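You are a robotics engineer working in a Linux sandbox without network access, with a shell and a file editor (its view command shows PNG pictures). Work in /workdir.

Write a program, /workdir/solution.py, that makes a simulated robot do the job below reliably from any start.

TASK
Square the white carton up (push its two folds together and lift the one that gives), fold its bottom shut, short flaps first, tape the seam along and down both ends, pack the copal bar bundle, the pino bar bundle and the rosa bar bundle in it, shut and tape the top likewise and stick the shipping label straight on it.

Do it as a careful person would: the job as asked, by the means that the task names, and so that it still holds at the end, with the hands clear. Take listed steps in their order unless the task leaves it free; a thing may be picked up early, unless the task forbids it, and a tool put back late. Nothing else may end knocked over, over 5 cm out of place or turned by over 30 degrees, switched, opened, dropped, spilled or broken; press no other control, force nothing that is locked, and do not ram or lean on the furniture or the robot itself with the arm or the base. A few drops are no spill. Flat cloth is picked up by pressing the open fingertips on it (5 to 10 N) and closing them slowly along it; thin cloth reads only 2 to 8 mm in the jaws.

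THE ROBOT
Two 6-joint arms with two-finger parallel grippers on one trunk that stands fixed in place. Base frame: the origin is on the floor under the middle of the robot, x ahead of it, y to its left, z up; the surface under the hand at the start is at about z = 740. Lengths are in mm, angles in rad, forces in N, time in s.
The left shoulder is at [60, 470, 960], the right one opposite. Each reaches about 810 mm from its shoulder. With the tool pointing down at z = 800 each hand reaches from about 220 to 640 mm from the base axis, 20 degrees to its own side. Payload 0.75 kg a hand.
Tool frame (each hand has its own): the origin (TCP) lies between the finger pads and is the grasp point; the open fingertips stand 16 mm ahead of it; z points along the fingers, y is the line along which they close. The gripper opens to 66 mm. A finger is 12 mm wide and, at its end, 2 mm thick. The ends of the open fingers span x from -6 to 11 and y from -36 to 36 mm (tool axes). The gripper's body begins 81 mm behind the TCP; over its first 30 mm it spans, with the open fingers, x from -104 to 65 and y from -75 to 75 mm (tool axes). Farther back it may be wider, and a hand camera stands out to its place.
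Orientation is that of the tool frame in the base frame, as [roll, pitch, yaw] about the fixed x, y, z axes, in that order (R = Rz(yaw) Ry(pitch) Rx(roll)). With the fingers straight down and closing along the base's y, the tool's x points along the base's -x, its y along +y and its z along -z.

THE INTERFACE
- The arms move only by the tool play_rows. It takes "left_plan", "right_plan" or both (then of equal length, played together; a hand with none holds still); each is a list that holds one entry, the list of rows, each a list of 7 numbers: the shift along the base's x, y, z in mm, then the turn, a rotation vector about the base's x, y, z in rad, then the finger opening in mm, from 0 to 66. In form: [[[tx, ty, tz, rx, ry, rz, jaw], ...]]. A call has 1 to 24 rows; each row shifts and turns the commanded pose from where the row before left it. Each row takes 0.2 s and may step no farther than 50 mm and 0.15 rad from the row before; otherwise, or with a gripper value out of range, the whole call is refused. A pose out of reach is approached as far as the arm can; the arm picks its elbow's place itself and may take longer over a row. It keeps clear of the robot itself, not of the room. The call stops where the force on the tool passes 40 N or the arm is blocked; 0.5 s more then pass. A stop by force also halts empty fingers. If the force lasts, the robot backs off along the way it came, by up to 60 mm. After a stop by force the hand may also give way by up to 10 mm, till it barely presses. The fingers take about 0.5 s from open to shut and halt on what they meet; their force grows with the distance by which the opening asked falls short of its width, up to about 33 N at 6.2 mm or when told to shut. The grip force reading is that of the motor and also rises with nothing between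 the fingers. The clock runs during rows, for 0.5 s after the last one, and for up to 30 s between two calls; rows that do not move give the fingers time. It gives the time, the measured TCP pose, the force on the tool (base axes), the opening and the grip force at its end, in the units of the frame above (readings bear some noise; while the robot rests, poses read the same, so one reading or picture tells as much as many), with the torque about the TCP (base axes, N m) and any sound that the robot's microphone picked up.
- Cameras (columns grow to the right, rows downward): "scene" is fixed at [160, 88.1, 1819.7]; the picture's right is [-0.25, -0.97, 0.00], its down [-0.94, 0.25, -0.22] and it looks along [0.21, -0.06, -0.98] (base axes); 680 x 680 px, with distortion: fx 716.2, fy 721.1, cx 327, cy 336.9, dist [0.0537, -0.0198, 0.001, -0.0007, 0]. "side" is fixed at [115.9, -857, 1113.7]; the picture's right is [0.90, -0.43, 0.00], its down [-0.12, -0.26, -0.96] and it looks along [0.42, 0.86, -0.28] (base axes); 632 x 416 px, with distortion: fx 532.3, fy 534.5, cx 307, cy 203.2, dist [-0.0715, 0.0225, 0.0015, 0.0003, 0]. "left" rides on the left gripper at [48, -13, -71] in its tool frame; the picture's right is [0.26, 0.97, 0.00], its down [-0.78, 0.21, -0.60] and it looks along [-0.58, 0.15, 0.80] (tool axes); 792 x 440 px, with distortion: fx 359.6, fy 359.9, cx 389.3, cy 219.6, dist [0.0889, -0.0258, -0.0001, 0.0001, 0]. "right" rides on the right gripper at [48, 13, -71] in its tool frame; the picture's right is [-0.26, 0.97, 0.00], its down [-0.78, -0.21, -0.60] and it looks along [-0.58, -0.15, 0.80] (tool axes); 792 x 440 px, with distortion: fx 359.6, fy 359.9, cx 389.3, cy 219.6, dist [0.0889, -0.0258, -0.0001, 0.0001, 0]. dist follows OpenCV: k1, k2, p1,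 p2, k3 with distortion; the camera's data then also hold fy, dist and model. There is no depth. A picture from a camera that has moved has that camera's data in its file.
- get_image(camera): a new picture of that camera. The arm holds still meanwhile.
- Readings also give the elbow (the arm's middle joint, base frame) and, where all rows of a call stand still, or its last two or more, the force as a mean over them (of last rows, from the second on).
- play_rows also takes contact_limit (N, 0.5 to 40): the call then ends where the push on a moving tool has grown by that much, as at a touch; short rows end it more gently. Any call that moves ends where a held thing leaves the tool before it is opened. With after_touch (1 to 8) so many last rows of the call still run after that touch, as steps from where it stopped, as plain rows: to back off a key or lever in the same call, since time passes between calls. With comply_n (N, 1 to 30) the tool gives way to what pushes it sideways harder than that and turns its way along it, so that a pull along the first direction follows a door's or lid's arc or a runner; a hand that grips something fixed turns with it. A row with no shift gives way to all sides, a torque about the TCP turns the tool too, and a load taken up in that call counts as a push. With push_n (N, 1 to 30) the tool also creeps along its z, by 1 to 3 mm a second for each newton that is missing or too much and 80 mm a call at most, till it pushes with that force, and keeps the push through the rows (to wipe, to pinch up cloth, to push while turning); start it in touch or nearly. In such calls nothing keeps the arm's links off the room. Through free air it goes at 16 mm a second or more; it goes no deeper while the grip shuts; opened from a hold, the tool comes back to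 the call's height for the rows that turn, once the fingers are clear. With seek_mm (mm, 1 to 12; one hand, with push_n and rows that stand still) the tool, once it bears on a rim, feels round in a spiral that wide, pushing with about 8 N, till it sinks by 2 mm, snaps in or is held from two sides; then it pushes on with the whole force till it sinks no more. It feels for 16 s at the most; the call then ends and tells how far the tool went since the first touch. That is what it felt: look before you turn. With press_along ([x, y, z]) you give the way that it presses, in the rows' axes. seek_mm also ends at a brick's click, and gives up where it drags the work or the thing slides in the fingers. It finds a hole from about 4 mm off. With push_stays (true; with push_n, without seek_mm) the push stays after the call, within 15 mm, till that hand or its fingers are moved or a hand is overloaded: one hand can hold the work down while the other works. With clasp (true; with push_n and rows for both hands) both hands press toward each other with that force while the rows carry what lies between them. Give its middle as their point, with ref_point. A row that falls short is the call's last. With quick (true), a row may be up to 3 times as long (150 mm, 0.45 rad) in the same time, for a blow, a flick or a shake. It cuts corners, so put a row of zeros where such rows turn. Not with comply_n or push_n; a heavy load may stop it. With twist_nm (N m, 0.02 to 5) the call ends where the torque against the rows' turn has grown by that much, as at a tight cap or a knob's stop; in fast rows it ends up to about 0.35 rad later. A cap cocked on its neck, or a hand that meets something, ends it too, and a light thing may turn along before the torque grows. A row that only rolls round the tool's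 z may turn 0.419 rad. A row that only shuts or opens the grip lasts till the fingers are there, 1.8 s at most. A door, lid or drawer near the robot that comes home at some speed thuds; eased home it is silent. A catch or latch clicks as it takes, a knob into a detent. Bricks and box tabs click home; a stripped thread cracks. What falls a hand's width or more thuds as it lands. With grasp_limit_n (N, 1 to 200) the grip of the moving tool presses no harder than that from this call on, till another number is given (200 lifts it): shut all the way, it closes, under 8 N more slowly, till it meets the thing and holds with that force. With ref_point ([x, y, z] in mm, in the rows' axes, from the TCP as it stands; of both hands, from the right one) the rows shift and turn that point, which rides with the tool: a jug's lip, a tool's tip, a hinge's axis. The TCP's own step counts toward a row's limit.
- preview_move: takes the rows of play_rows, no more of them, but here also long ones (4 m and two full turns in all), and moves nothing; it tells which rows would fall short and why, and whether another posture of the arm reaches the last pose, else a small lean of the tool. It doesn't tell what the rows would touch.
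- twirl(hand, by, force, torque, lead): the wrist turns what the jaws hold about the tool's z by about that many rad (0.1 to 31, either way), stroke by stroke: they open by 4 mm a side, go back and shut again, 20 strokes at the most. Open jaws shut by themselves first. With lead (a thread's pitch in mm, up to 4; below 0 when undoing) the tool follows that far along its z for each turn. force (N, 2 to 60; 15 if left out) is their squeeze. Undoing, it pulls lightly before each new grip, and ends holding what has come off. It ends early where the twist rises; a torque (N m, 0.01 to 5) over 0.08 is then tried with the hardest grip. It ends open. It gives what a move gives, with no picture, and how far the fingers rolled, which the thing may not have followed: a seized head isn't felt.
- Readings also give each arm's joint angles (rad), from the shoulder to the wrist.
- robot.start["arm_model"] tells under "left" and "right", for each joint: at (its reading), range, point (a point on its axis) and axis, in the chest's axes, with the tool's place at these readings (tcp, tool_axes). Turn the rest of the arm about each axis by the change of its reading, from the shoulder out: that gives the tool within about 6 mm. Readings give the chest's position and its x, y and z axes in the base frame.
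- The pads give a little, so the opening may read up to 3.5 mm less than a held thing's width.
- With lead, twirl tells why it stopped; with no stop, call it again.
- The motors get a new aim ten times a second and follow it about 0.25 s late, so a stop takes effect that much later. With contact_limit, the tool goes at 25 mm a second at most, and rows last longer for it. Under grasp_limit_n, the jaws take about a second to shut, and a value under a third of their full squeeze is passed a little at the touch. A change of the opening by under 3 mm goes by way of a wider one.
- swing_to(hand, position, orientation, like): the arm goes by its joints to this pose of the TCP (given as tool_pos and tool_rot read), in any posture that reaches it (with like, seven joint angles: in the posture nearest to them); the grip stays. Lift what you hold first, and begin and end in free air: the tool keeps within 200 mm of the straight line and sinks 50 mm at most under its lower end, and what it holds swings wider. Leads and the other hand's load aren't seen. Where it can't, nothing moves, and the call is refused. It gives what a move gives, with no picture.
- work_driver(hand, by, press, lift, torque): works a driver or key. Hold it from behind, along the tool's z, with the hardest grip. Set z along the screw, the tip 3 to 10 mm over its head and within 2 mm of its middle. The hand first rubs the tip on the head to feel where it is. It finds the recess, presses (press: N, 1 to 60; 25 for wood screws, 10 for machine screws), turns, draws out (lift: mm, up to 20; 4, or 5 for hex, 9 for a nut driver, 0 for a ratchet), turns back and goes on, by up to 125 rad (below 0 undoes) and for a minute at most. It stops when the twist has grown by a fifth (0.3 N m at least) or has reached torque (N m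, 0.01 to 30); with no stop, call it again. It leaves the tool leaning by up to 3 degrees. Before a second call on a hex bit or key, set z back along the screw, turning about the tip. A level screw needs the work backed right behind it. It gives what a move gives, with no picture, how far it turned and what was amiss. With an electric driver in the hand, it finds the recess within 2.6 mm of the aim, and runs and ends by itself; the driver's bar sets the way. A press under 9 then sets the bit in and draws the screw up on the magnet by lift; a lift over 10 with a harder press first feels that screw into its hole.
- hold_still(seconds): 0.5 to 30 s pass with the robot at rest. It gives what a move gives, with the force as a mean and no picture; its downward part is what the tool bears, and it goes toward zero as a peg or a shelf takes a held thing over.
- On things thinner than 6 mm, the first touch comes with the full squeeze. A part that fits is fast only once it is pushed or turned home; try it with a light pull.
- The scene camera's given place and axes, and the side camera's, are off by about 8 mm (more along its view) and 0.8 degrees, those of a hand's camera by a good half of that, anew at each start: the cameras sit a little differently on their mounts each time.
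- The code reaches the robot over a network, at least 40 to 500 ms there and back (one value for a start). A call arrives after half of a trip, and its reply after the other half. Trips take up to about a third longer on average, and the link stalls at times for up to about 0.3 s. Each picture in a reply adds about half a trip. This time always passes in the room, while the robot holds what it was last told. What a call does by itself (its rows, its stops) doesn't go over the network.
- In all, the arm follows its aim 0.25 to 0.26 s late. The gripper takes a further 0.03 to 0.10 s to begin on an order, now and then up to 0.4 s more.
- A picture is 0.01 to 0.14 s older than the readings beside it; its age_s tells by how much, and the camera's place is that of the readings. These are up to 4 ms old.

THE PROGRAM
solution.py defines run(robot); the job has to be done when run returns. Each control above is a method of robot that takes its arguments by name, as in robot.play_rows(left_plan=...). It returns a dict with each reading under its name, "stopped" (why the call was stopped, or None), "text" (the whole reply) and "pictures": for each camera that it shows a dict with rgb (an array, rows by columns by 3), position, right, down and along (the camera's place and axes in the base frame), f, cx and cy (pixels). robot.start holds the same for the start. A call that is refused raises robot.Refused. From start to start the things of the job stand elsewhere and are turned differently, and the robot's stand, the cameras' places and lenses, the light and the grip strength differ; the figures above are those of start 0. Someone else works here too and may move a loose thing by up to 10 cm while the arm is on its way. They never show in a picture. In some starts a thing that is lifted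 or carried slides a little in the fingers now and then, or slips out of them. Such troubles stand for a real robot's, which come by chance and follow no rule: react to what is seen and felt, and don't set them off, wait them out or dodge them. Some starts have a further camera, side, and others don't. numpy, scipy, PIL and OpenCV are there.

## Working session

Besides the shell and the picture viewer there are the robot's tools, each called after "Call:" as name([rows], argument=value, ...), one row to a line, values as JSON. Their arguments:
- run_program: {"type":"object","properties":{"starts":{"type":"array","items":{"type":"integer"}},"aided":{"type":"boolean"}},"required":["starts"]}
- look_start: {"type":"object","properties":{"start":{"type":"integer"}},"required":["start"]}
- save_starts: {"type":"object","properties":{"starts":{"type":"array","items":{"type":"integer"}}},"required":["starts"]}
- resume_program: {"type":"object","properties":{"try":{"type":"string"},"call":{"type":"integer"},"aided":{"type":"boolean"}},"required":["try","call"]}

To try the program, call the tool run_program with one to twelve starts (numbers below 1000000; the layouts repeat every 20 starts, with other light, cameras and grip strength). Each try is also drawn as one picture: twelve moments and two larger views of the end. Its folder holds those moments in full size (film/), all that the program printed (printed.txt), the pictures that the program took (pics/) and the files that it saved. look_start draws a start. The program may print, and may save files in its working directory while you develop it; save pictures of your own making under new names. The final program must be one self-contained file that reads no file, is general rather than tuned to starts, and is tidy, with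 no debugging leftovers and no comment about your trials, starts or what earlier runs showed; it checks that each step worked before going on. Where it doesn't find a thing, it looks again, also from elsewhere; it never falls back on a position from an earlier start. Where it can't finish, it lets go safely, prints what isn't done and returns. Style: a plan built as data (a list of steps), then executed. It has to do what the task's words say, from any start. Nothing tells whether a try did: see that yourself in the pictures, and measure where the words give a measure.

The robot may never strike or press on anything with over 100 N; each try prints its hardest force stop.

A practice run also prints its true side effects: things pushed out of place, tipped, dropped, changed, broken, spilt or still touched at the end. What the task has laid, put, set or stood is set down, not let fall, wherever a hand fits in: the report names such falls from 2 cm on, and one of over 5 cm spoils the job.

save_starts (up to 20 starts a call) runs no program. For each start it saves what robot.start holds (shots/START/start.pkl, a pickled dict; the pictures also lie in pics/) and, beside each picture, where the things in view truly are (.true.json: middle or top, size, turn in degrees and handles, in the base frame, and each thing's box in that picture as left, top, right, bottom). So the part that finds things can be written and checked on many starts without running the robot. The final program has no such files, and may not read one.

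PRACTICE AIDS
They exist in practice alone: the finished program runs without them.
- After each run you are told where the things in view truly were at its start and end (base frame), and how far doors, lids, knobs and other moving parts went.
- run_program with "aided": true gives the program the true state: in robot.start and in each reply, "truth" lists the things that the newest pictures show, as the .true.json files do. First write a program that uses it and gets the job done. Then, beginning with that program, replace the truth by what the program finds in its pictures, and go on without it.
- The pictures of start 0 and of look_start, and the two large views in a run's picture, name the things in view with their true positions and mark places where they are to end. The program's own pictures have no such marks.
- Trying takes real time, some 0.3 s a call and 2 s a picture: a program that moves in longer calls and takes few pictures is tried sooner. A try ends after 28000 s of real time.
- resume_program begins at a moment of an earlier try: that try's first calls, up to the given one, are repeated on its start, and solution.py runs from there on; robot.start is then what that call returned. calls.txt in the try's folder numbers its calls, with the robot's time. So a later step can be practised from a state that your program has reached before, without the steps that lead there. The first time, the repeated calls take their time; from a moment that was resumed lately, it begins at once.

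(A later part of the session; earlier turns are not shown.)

View /workdir/v/a.jpg

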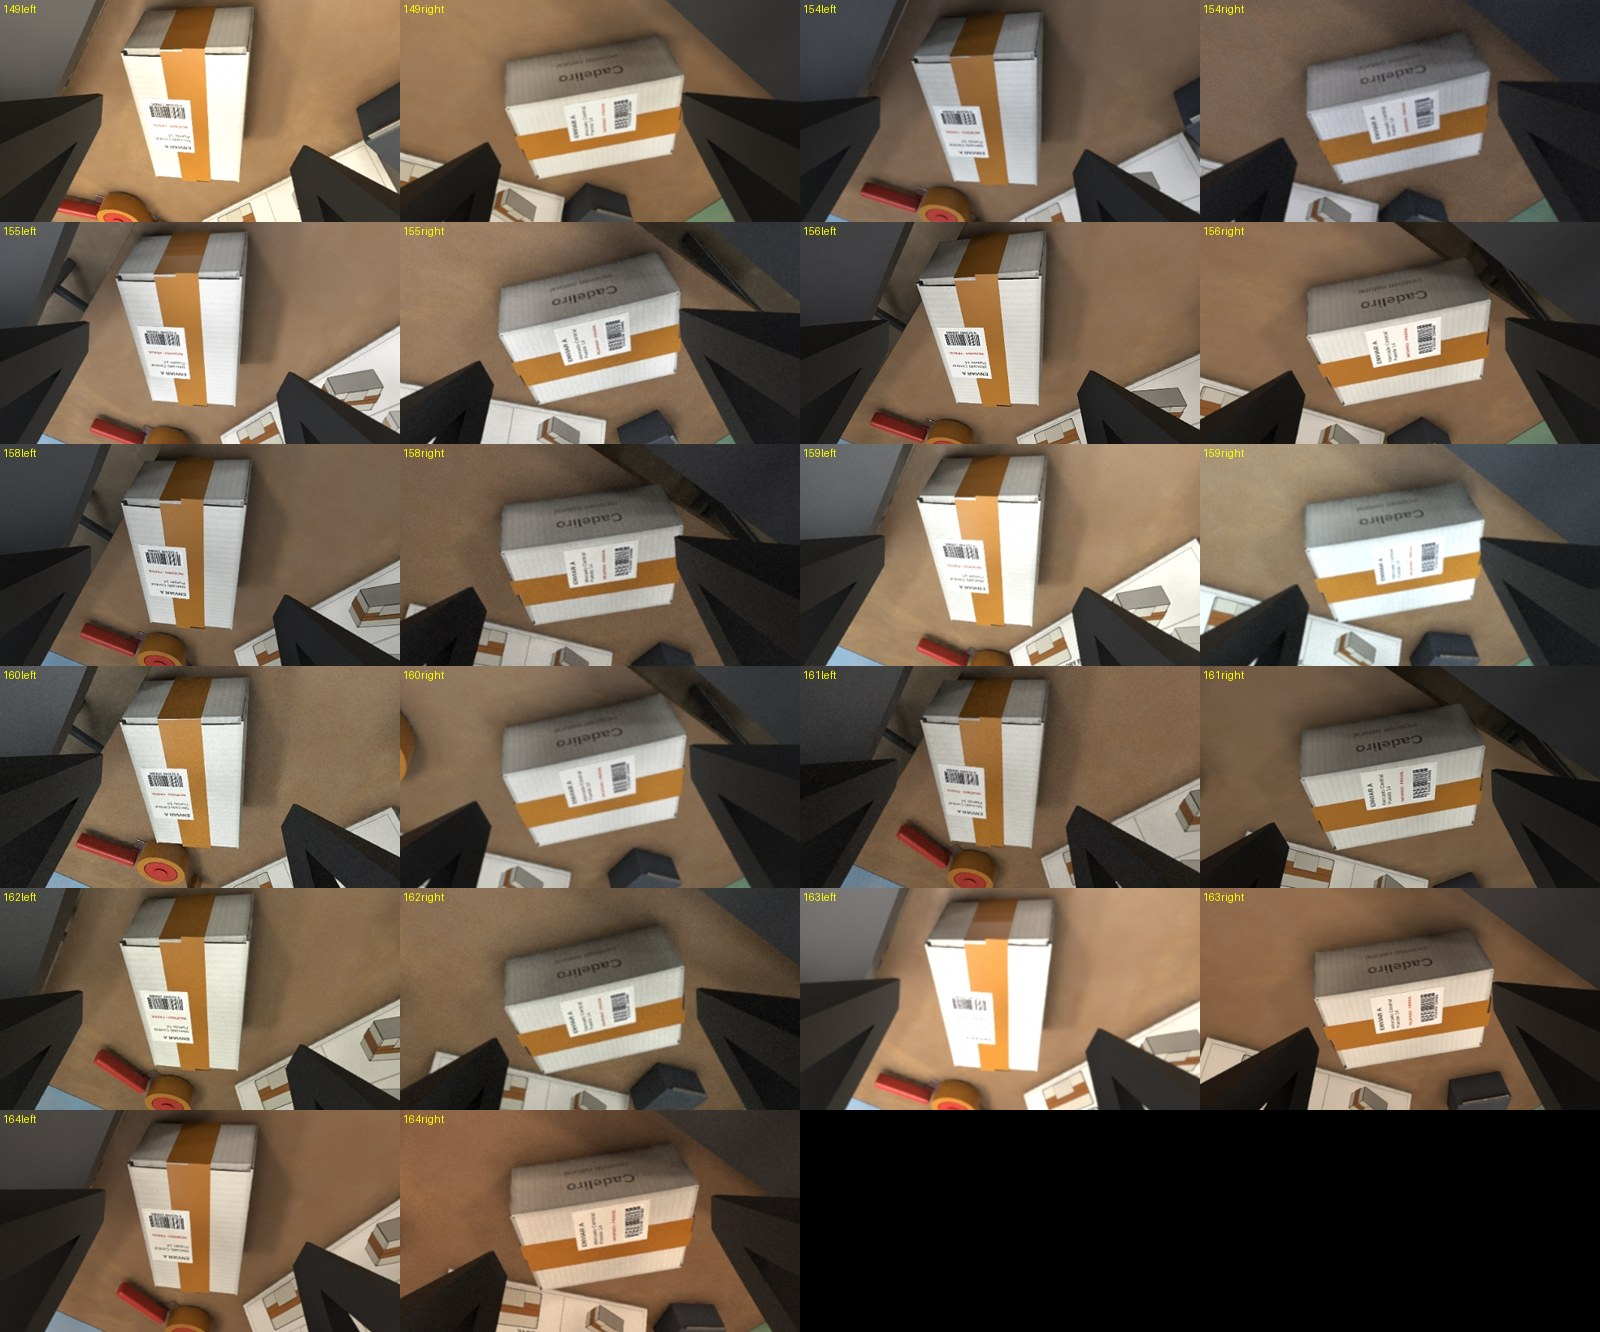

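View /workdir/runs/088_start157/film.png

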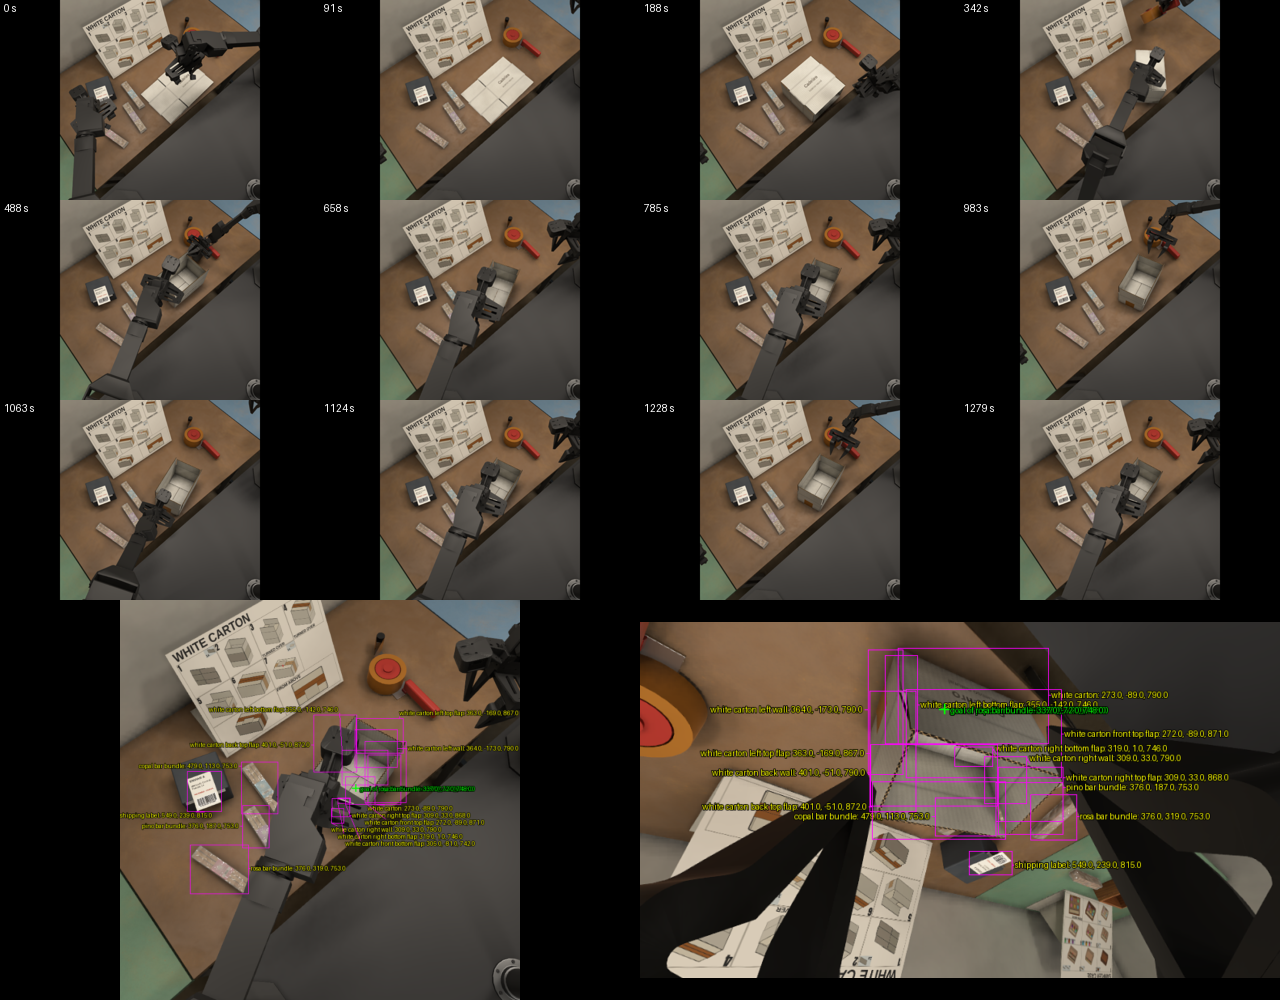

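```bash
cd /workdir; cmp solution.py dev/final_088.py && echo same; for s in 149 154 155 156 158 159 160 161 162 163 164; do echo "== $s"; cat runs/088_start$s/printed.txt; done; ls runs/088_start159/pics | grep png | tail -40; ls runs/088_start159/film
```

```text
same
== 149
Could not pack the pino bundle: the pino bundle has moved.
The carton is packed, taped and labelled.
== 154
The carton is packed, taped and labelled.
== 155
The carton is packed, taped and labelled.
== 156
The carton is packed, taped and labelled.
== 158
The carton is packed, taped and labelled.
== 159
Could not check the tape on the top: the tape has gaps.
Could not check the tape on the top: the tape has gaps.
Could not check the tape on the top: the tape has gaps.
The carton is packed, taped and labelled.
== 160
The carton is packed, taped and labelled.
== 161
Could not square the carton: a move was cut short (stopped in row 7 (left hand): the arm was blocked; the commanded pose is now the measured one).
Could not square the carton: the carton is not square.
The carton is packed, taped and labelled.
== 162
The carton is packed, taped and labelled.
== 163
The carton is packed, taped and labelled.
== 164
The carton is packed, taped and labelled.
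652_right.png
665_scene.png
666_side.png
667_left.png
668_right.png
688_scene.png
689_side.png
690_right.png
695_scene.png
696_side.png
697_left.png
698_right.png
704_scene.png
705_side.png
706_left.png
707_right.png
716_scene.png
717_side.png
718_right.png
723_scene.png
724_side.png
725_right.png
736_scene.png
737_side.png
738_left.png
739_right.png
759_scene.png
760_side.png
761_right.png
766_scene.png
767_side.png
768_left.png
769_right.png
773_scene.png
774_side.png
775_left.png
788_scene.png
789_side.png
790_left.png
791_right.png
00_0s.png
01_181s.png
02_541s.png
03_772s.png
04_852s.png
05_1001s.png
06_1226s.png
07_1378s.png
08_1454s.png
09_1601s.png
10_1777s.png
11_1865s.png
```

View /workdir/runs/088_start159/film.png

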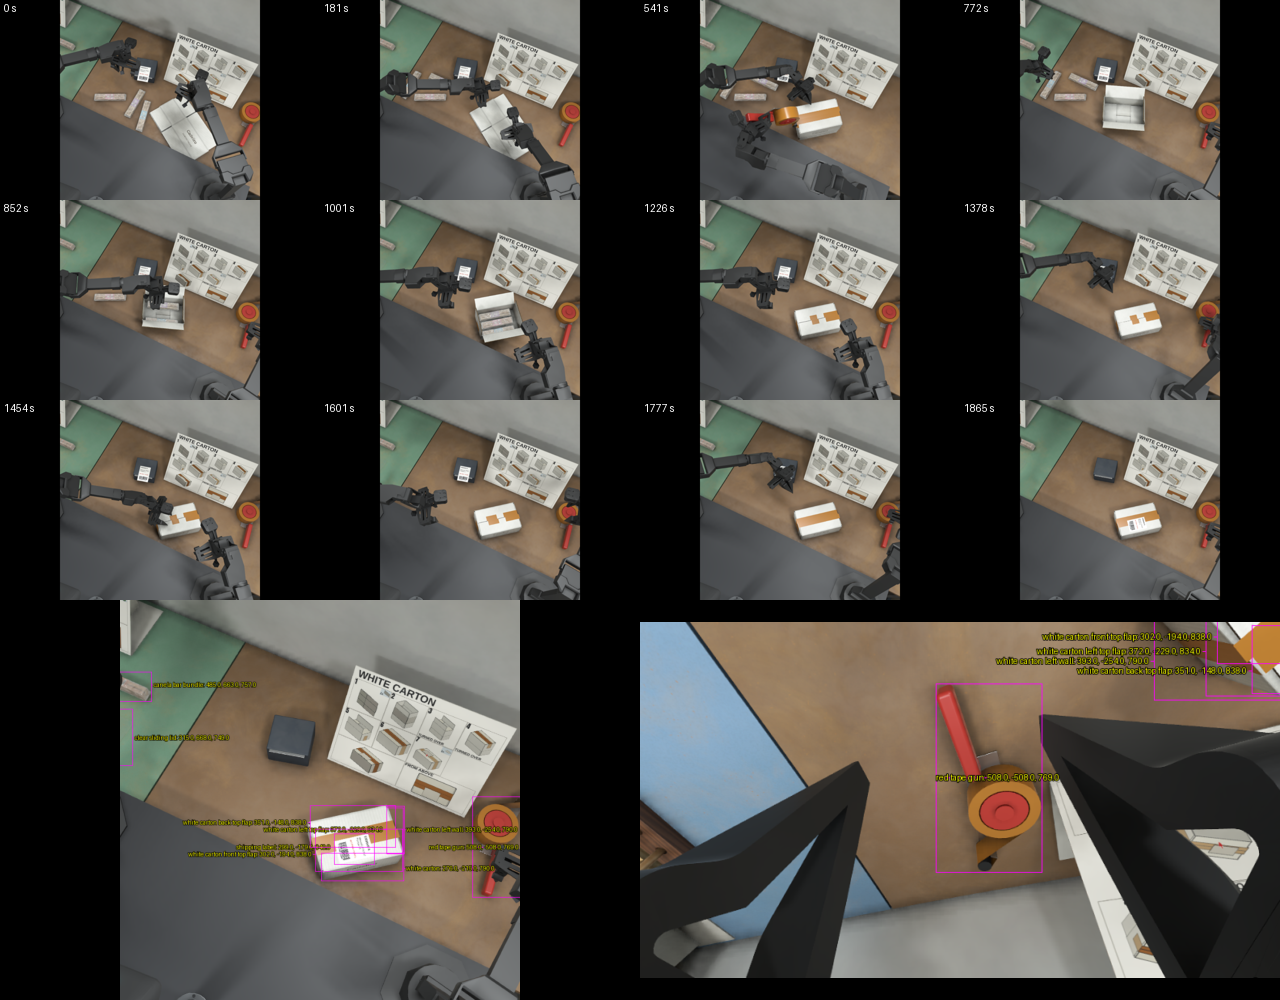

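```bash
cd /workdir; python3 - <<'E'
from PIL import Image, ImageDraw
p='runs/088_start159/pics/'
names=['761_right','768_left','769_right','767_side','789_side','790_left']
W=Image.new('RGB',(792*2,440*3))
for i,n in enumerate(names):
    im=Image.open(p+n+'.png').convert('RGB')
    ImageDraw.Draw(im).text((4,4),n,fill=(255,255,0))
    W.paste(im,((i%2)*792,(i//2)*440))
W.save('v/c.jpg',quality=90)
E
```

```text
(no output)
```

View /workdir/v/c.jpg

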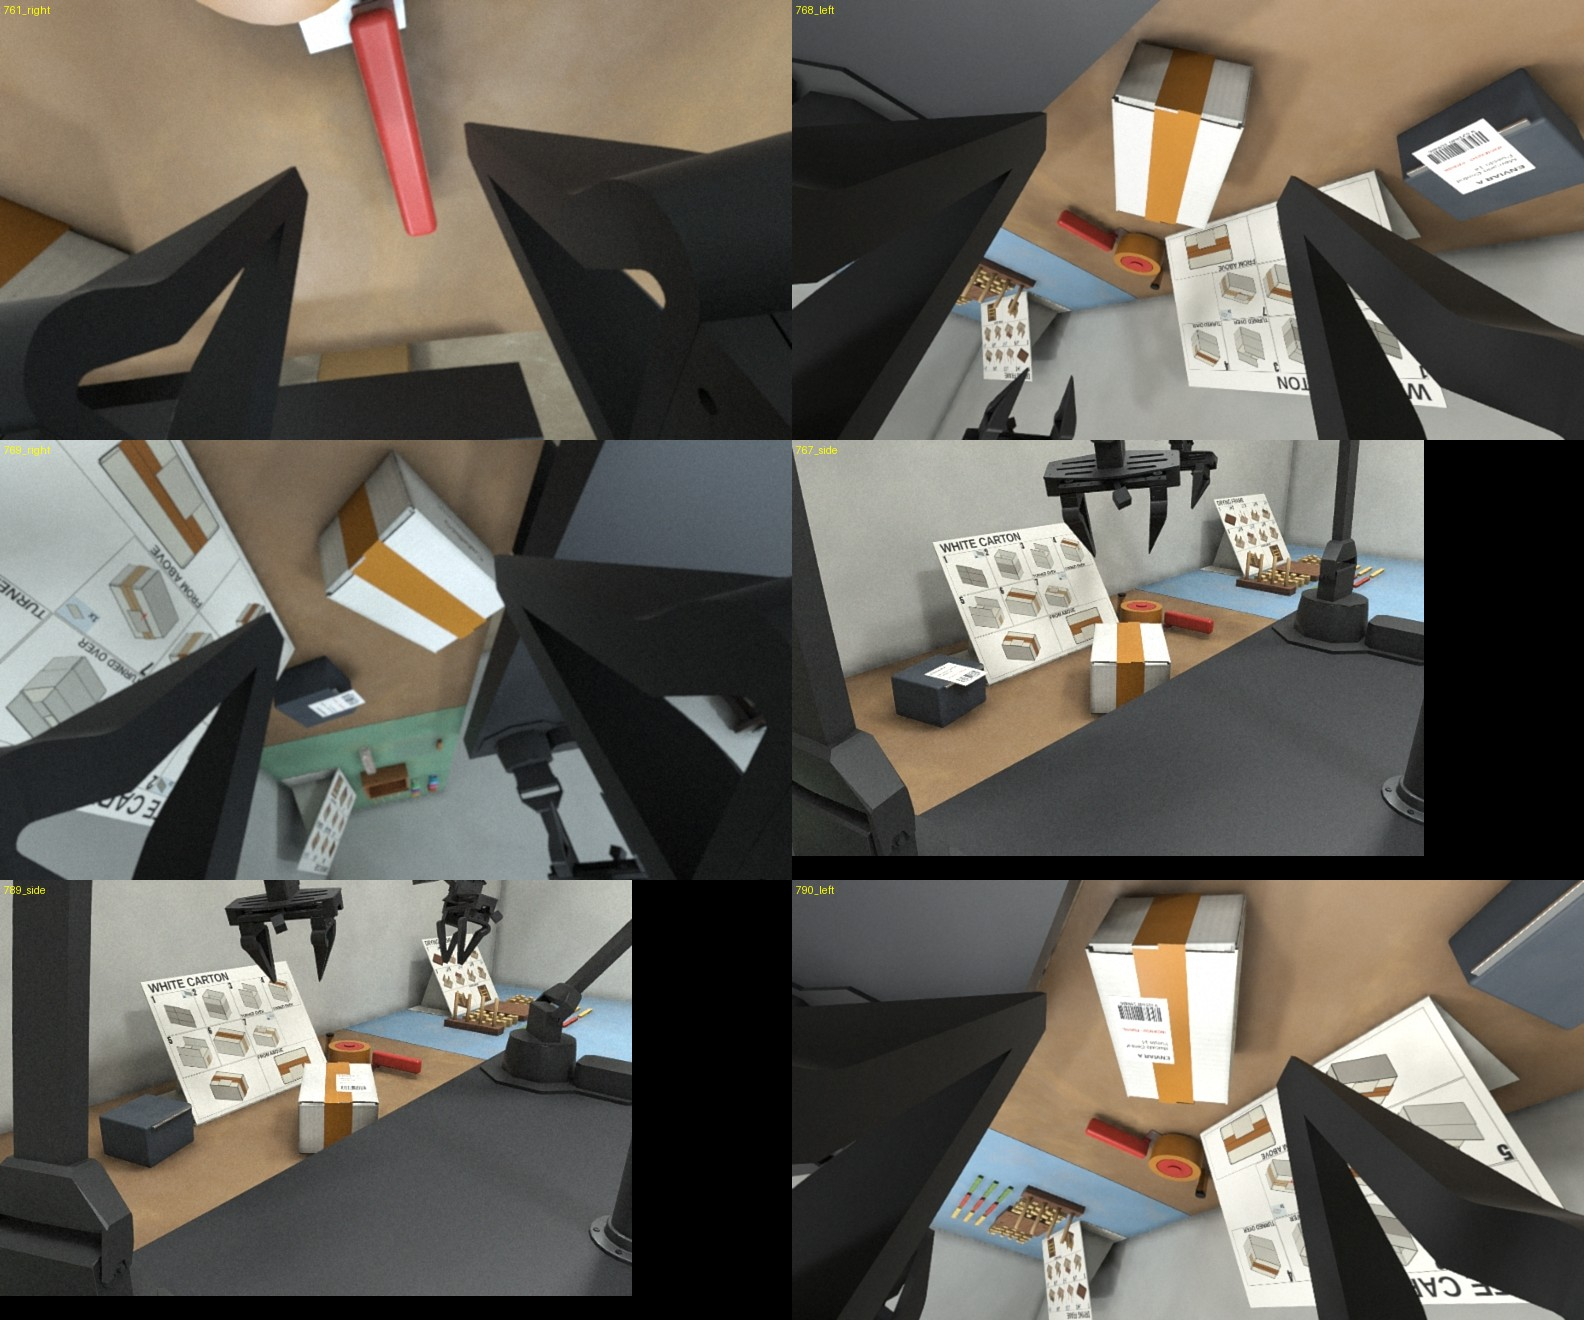

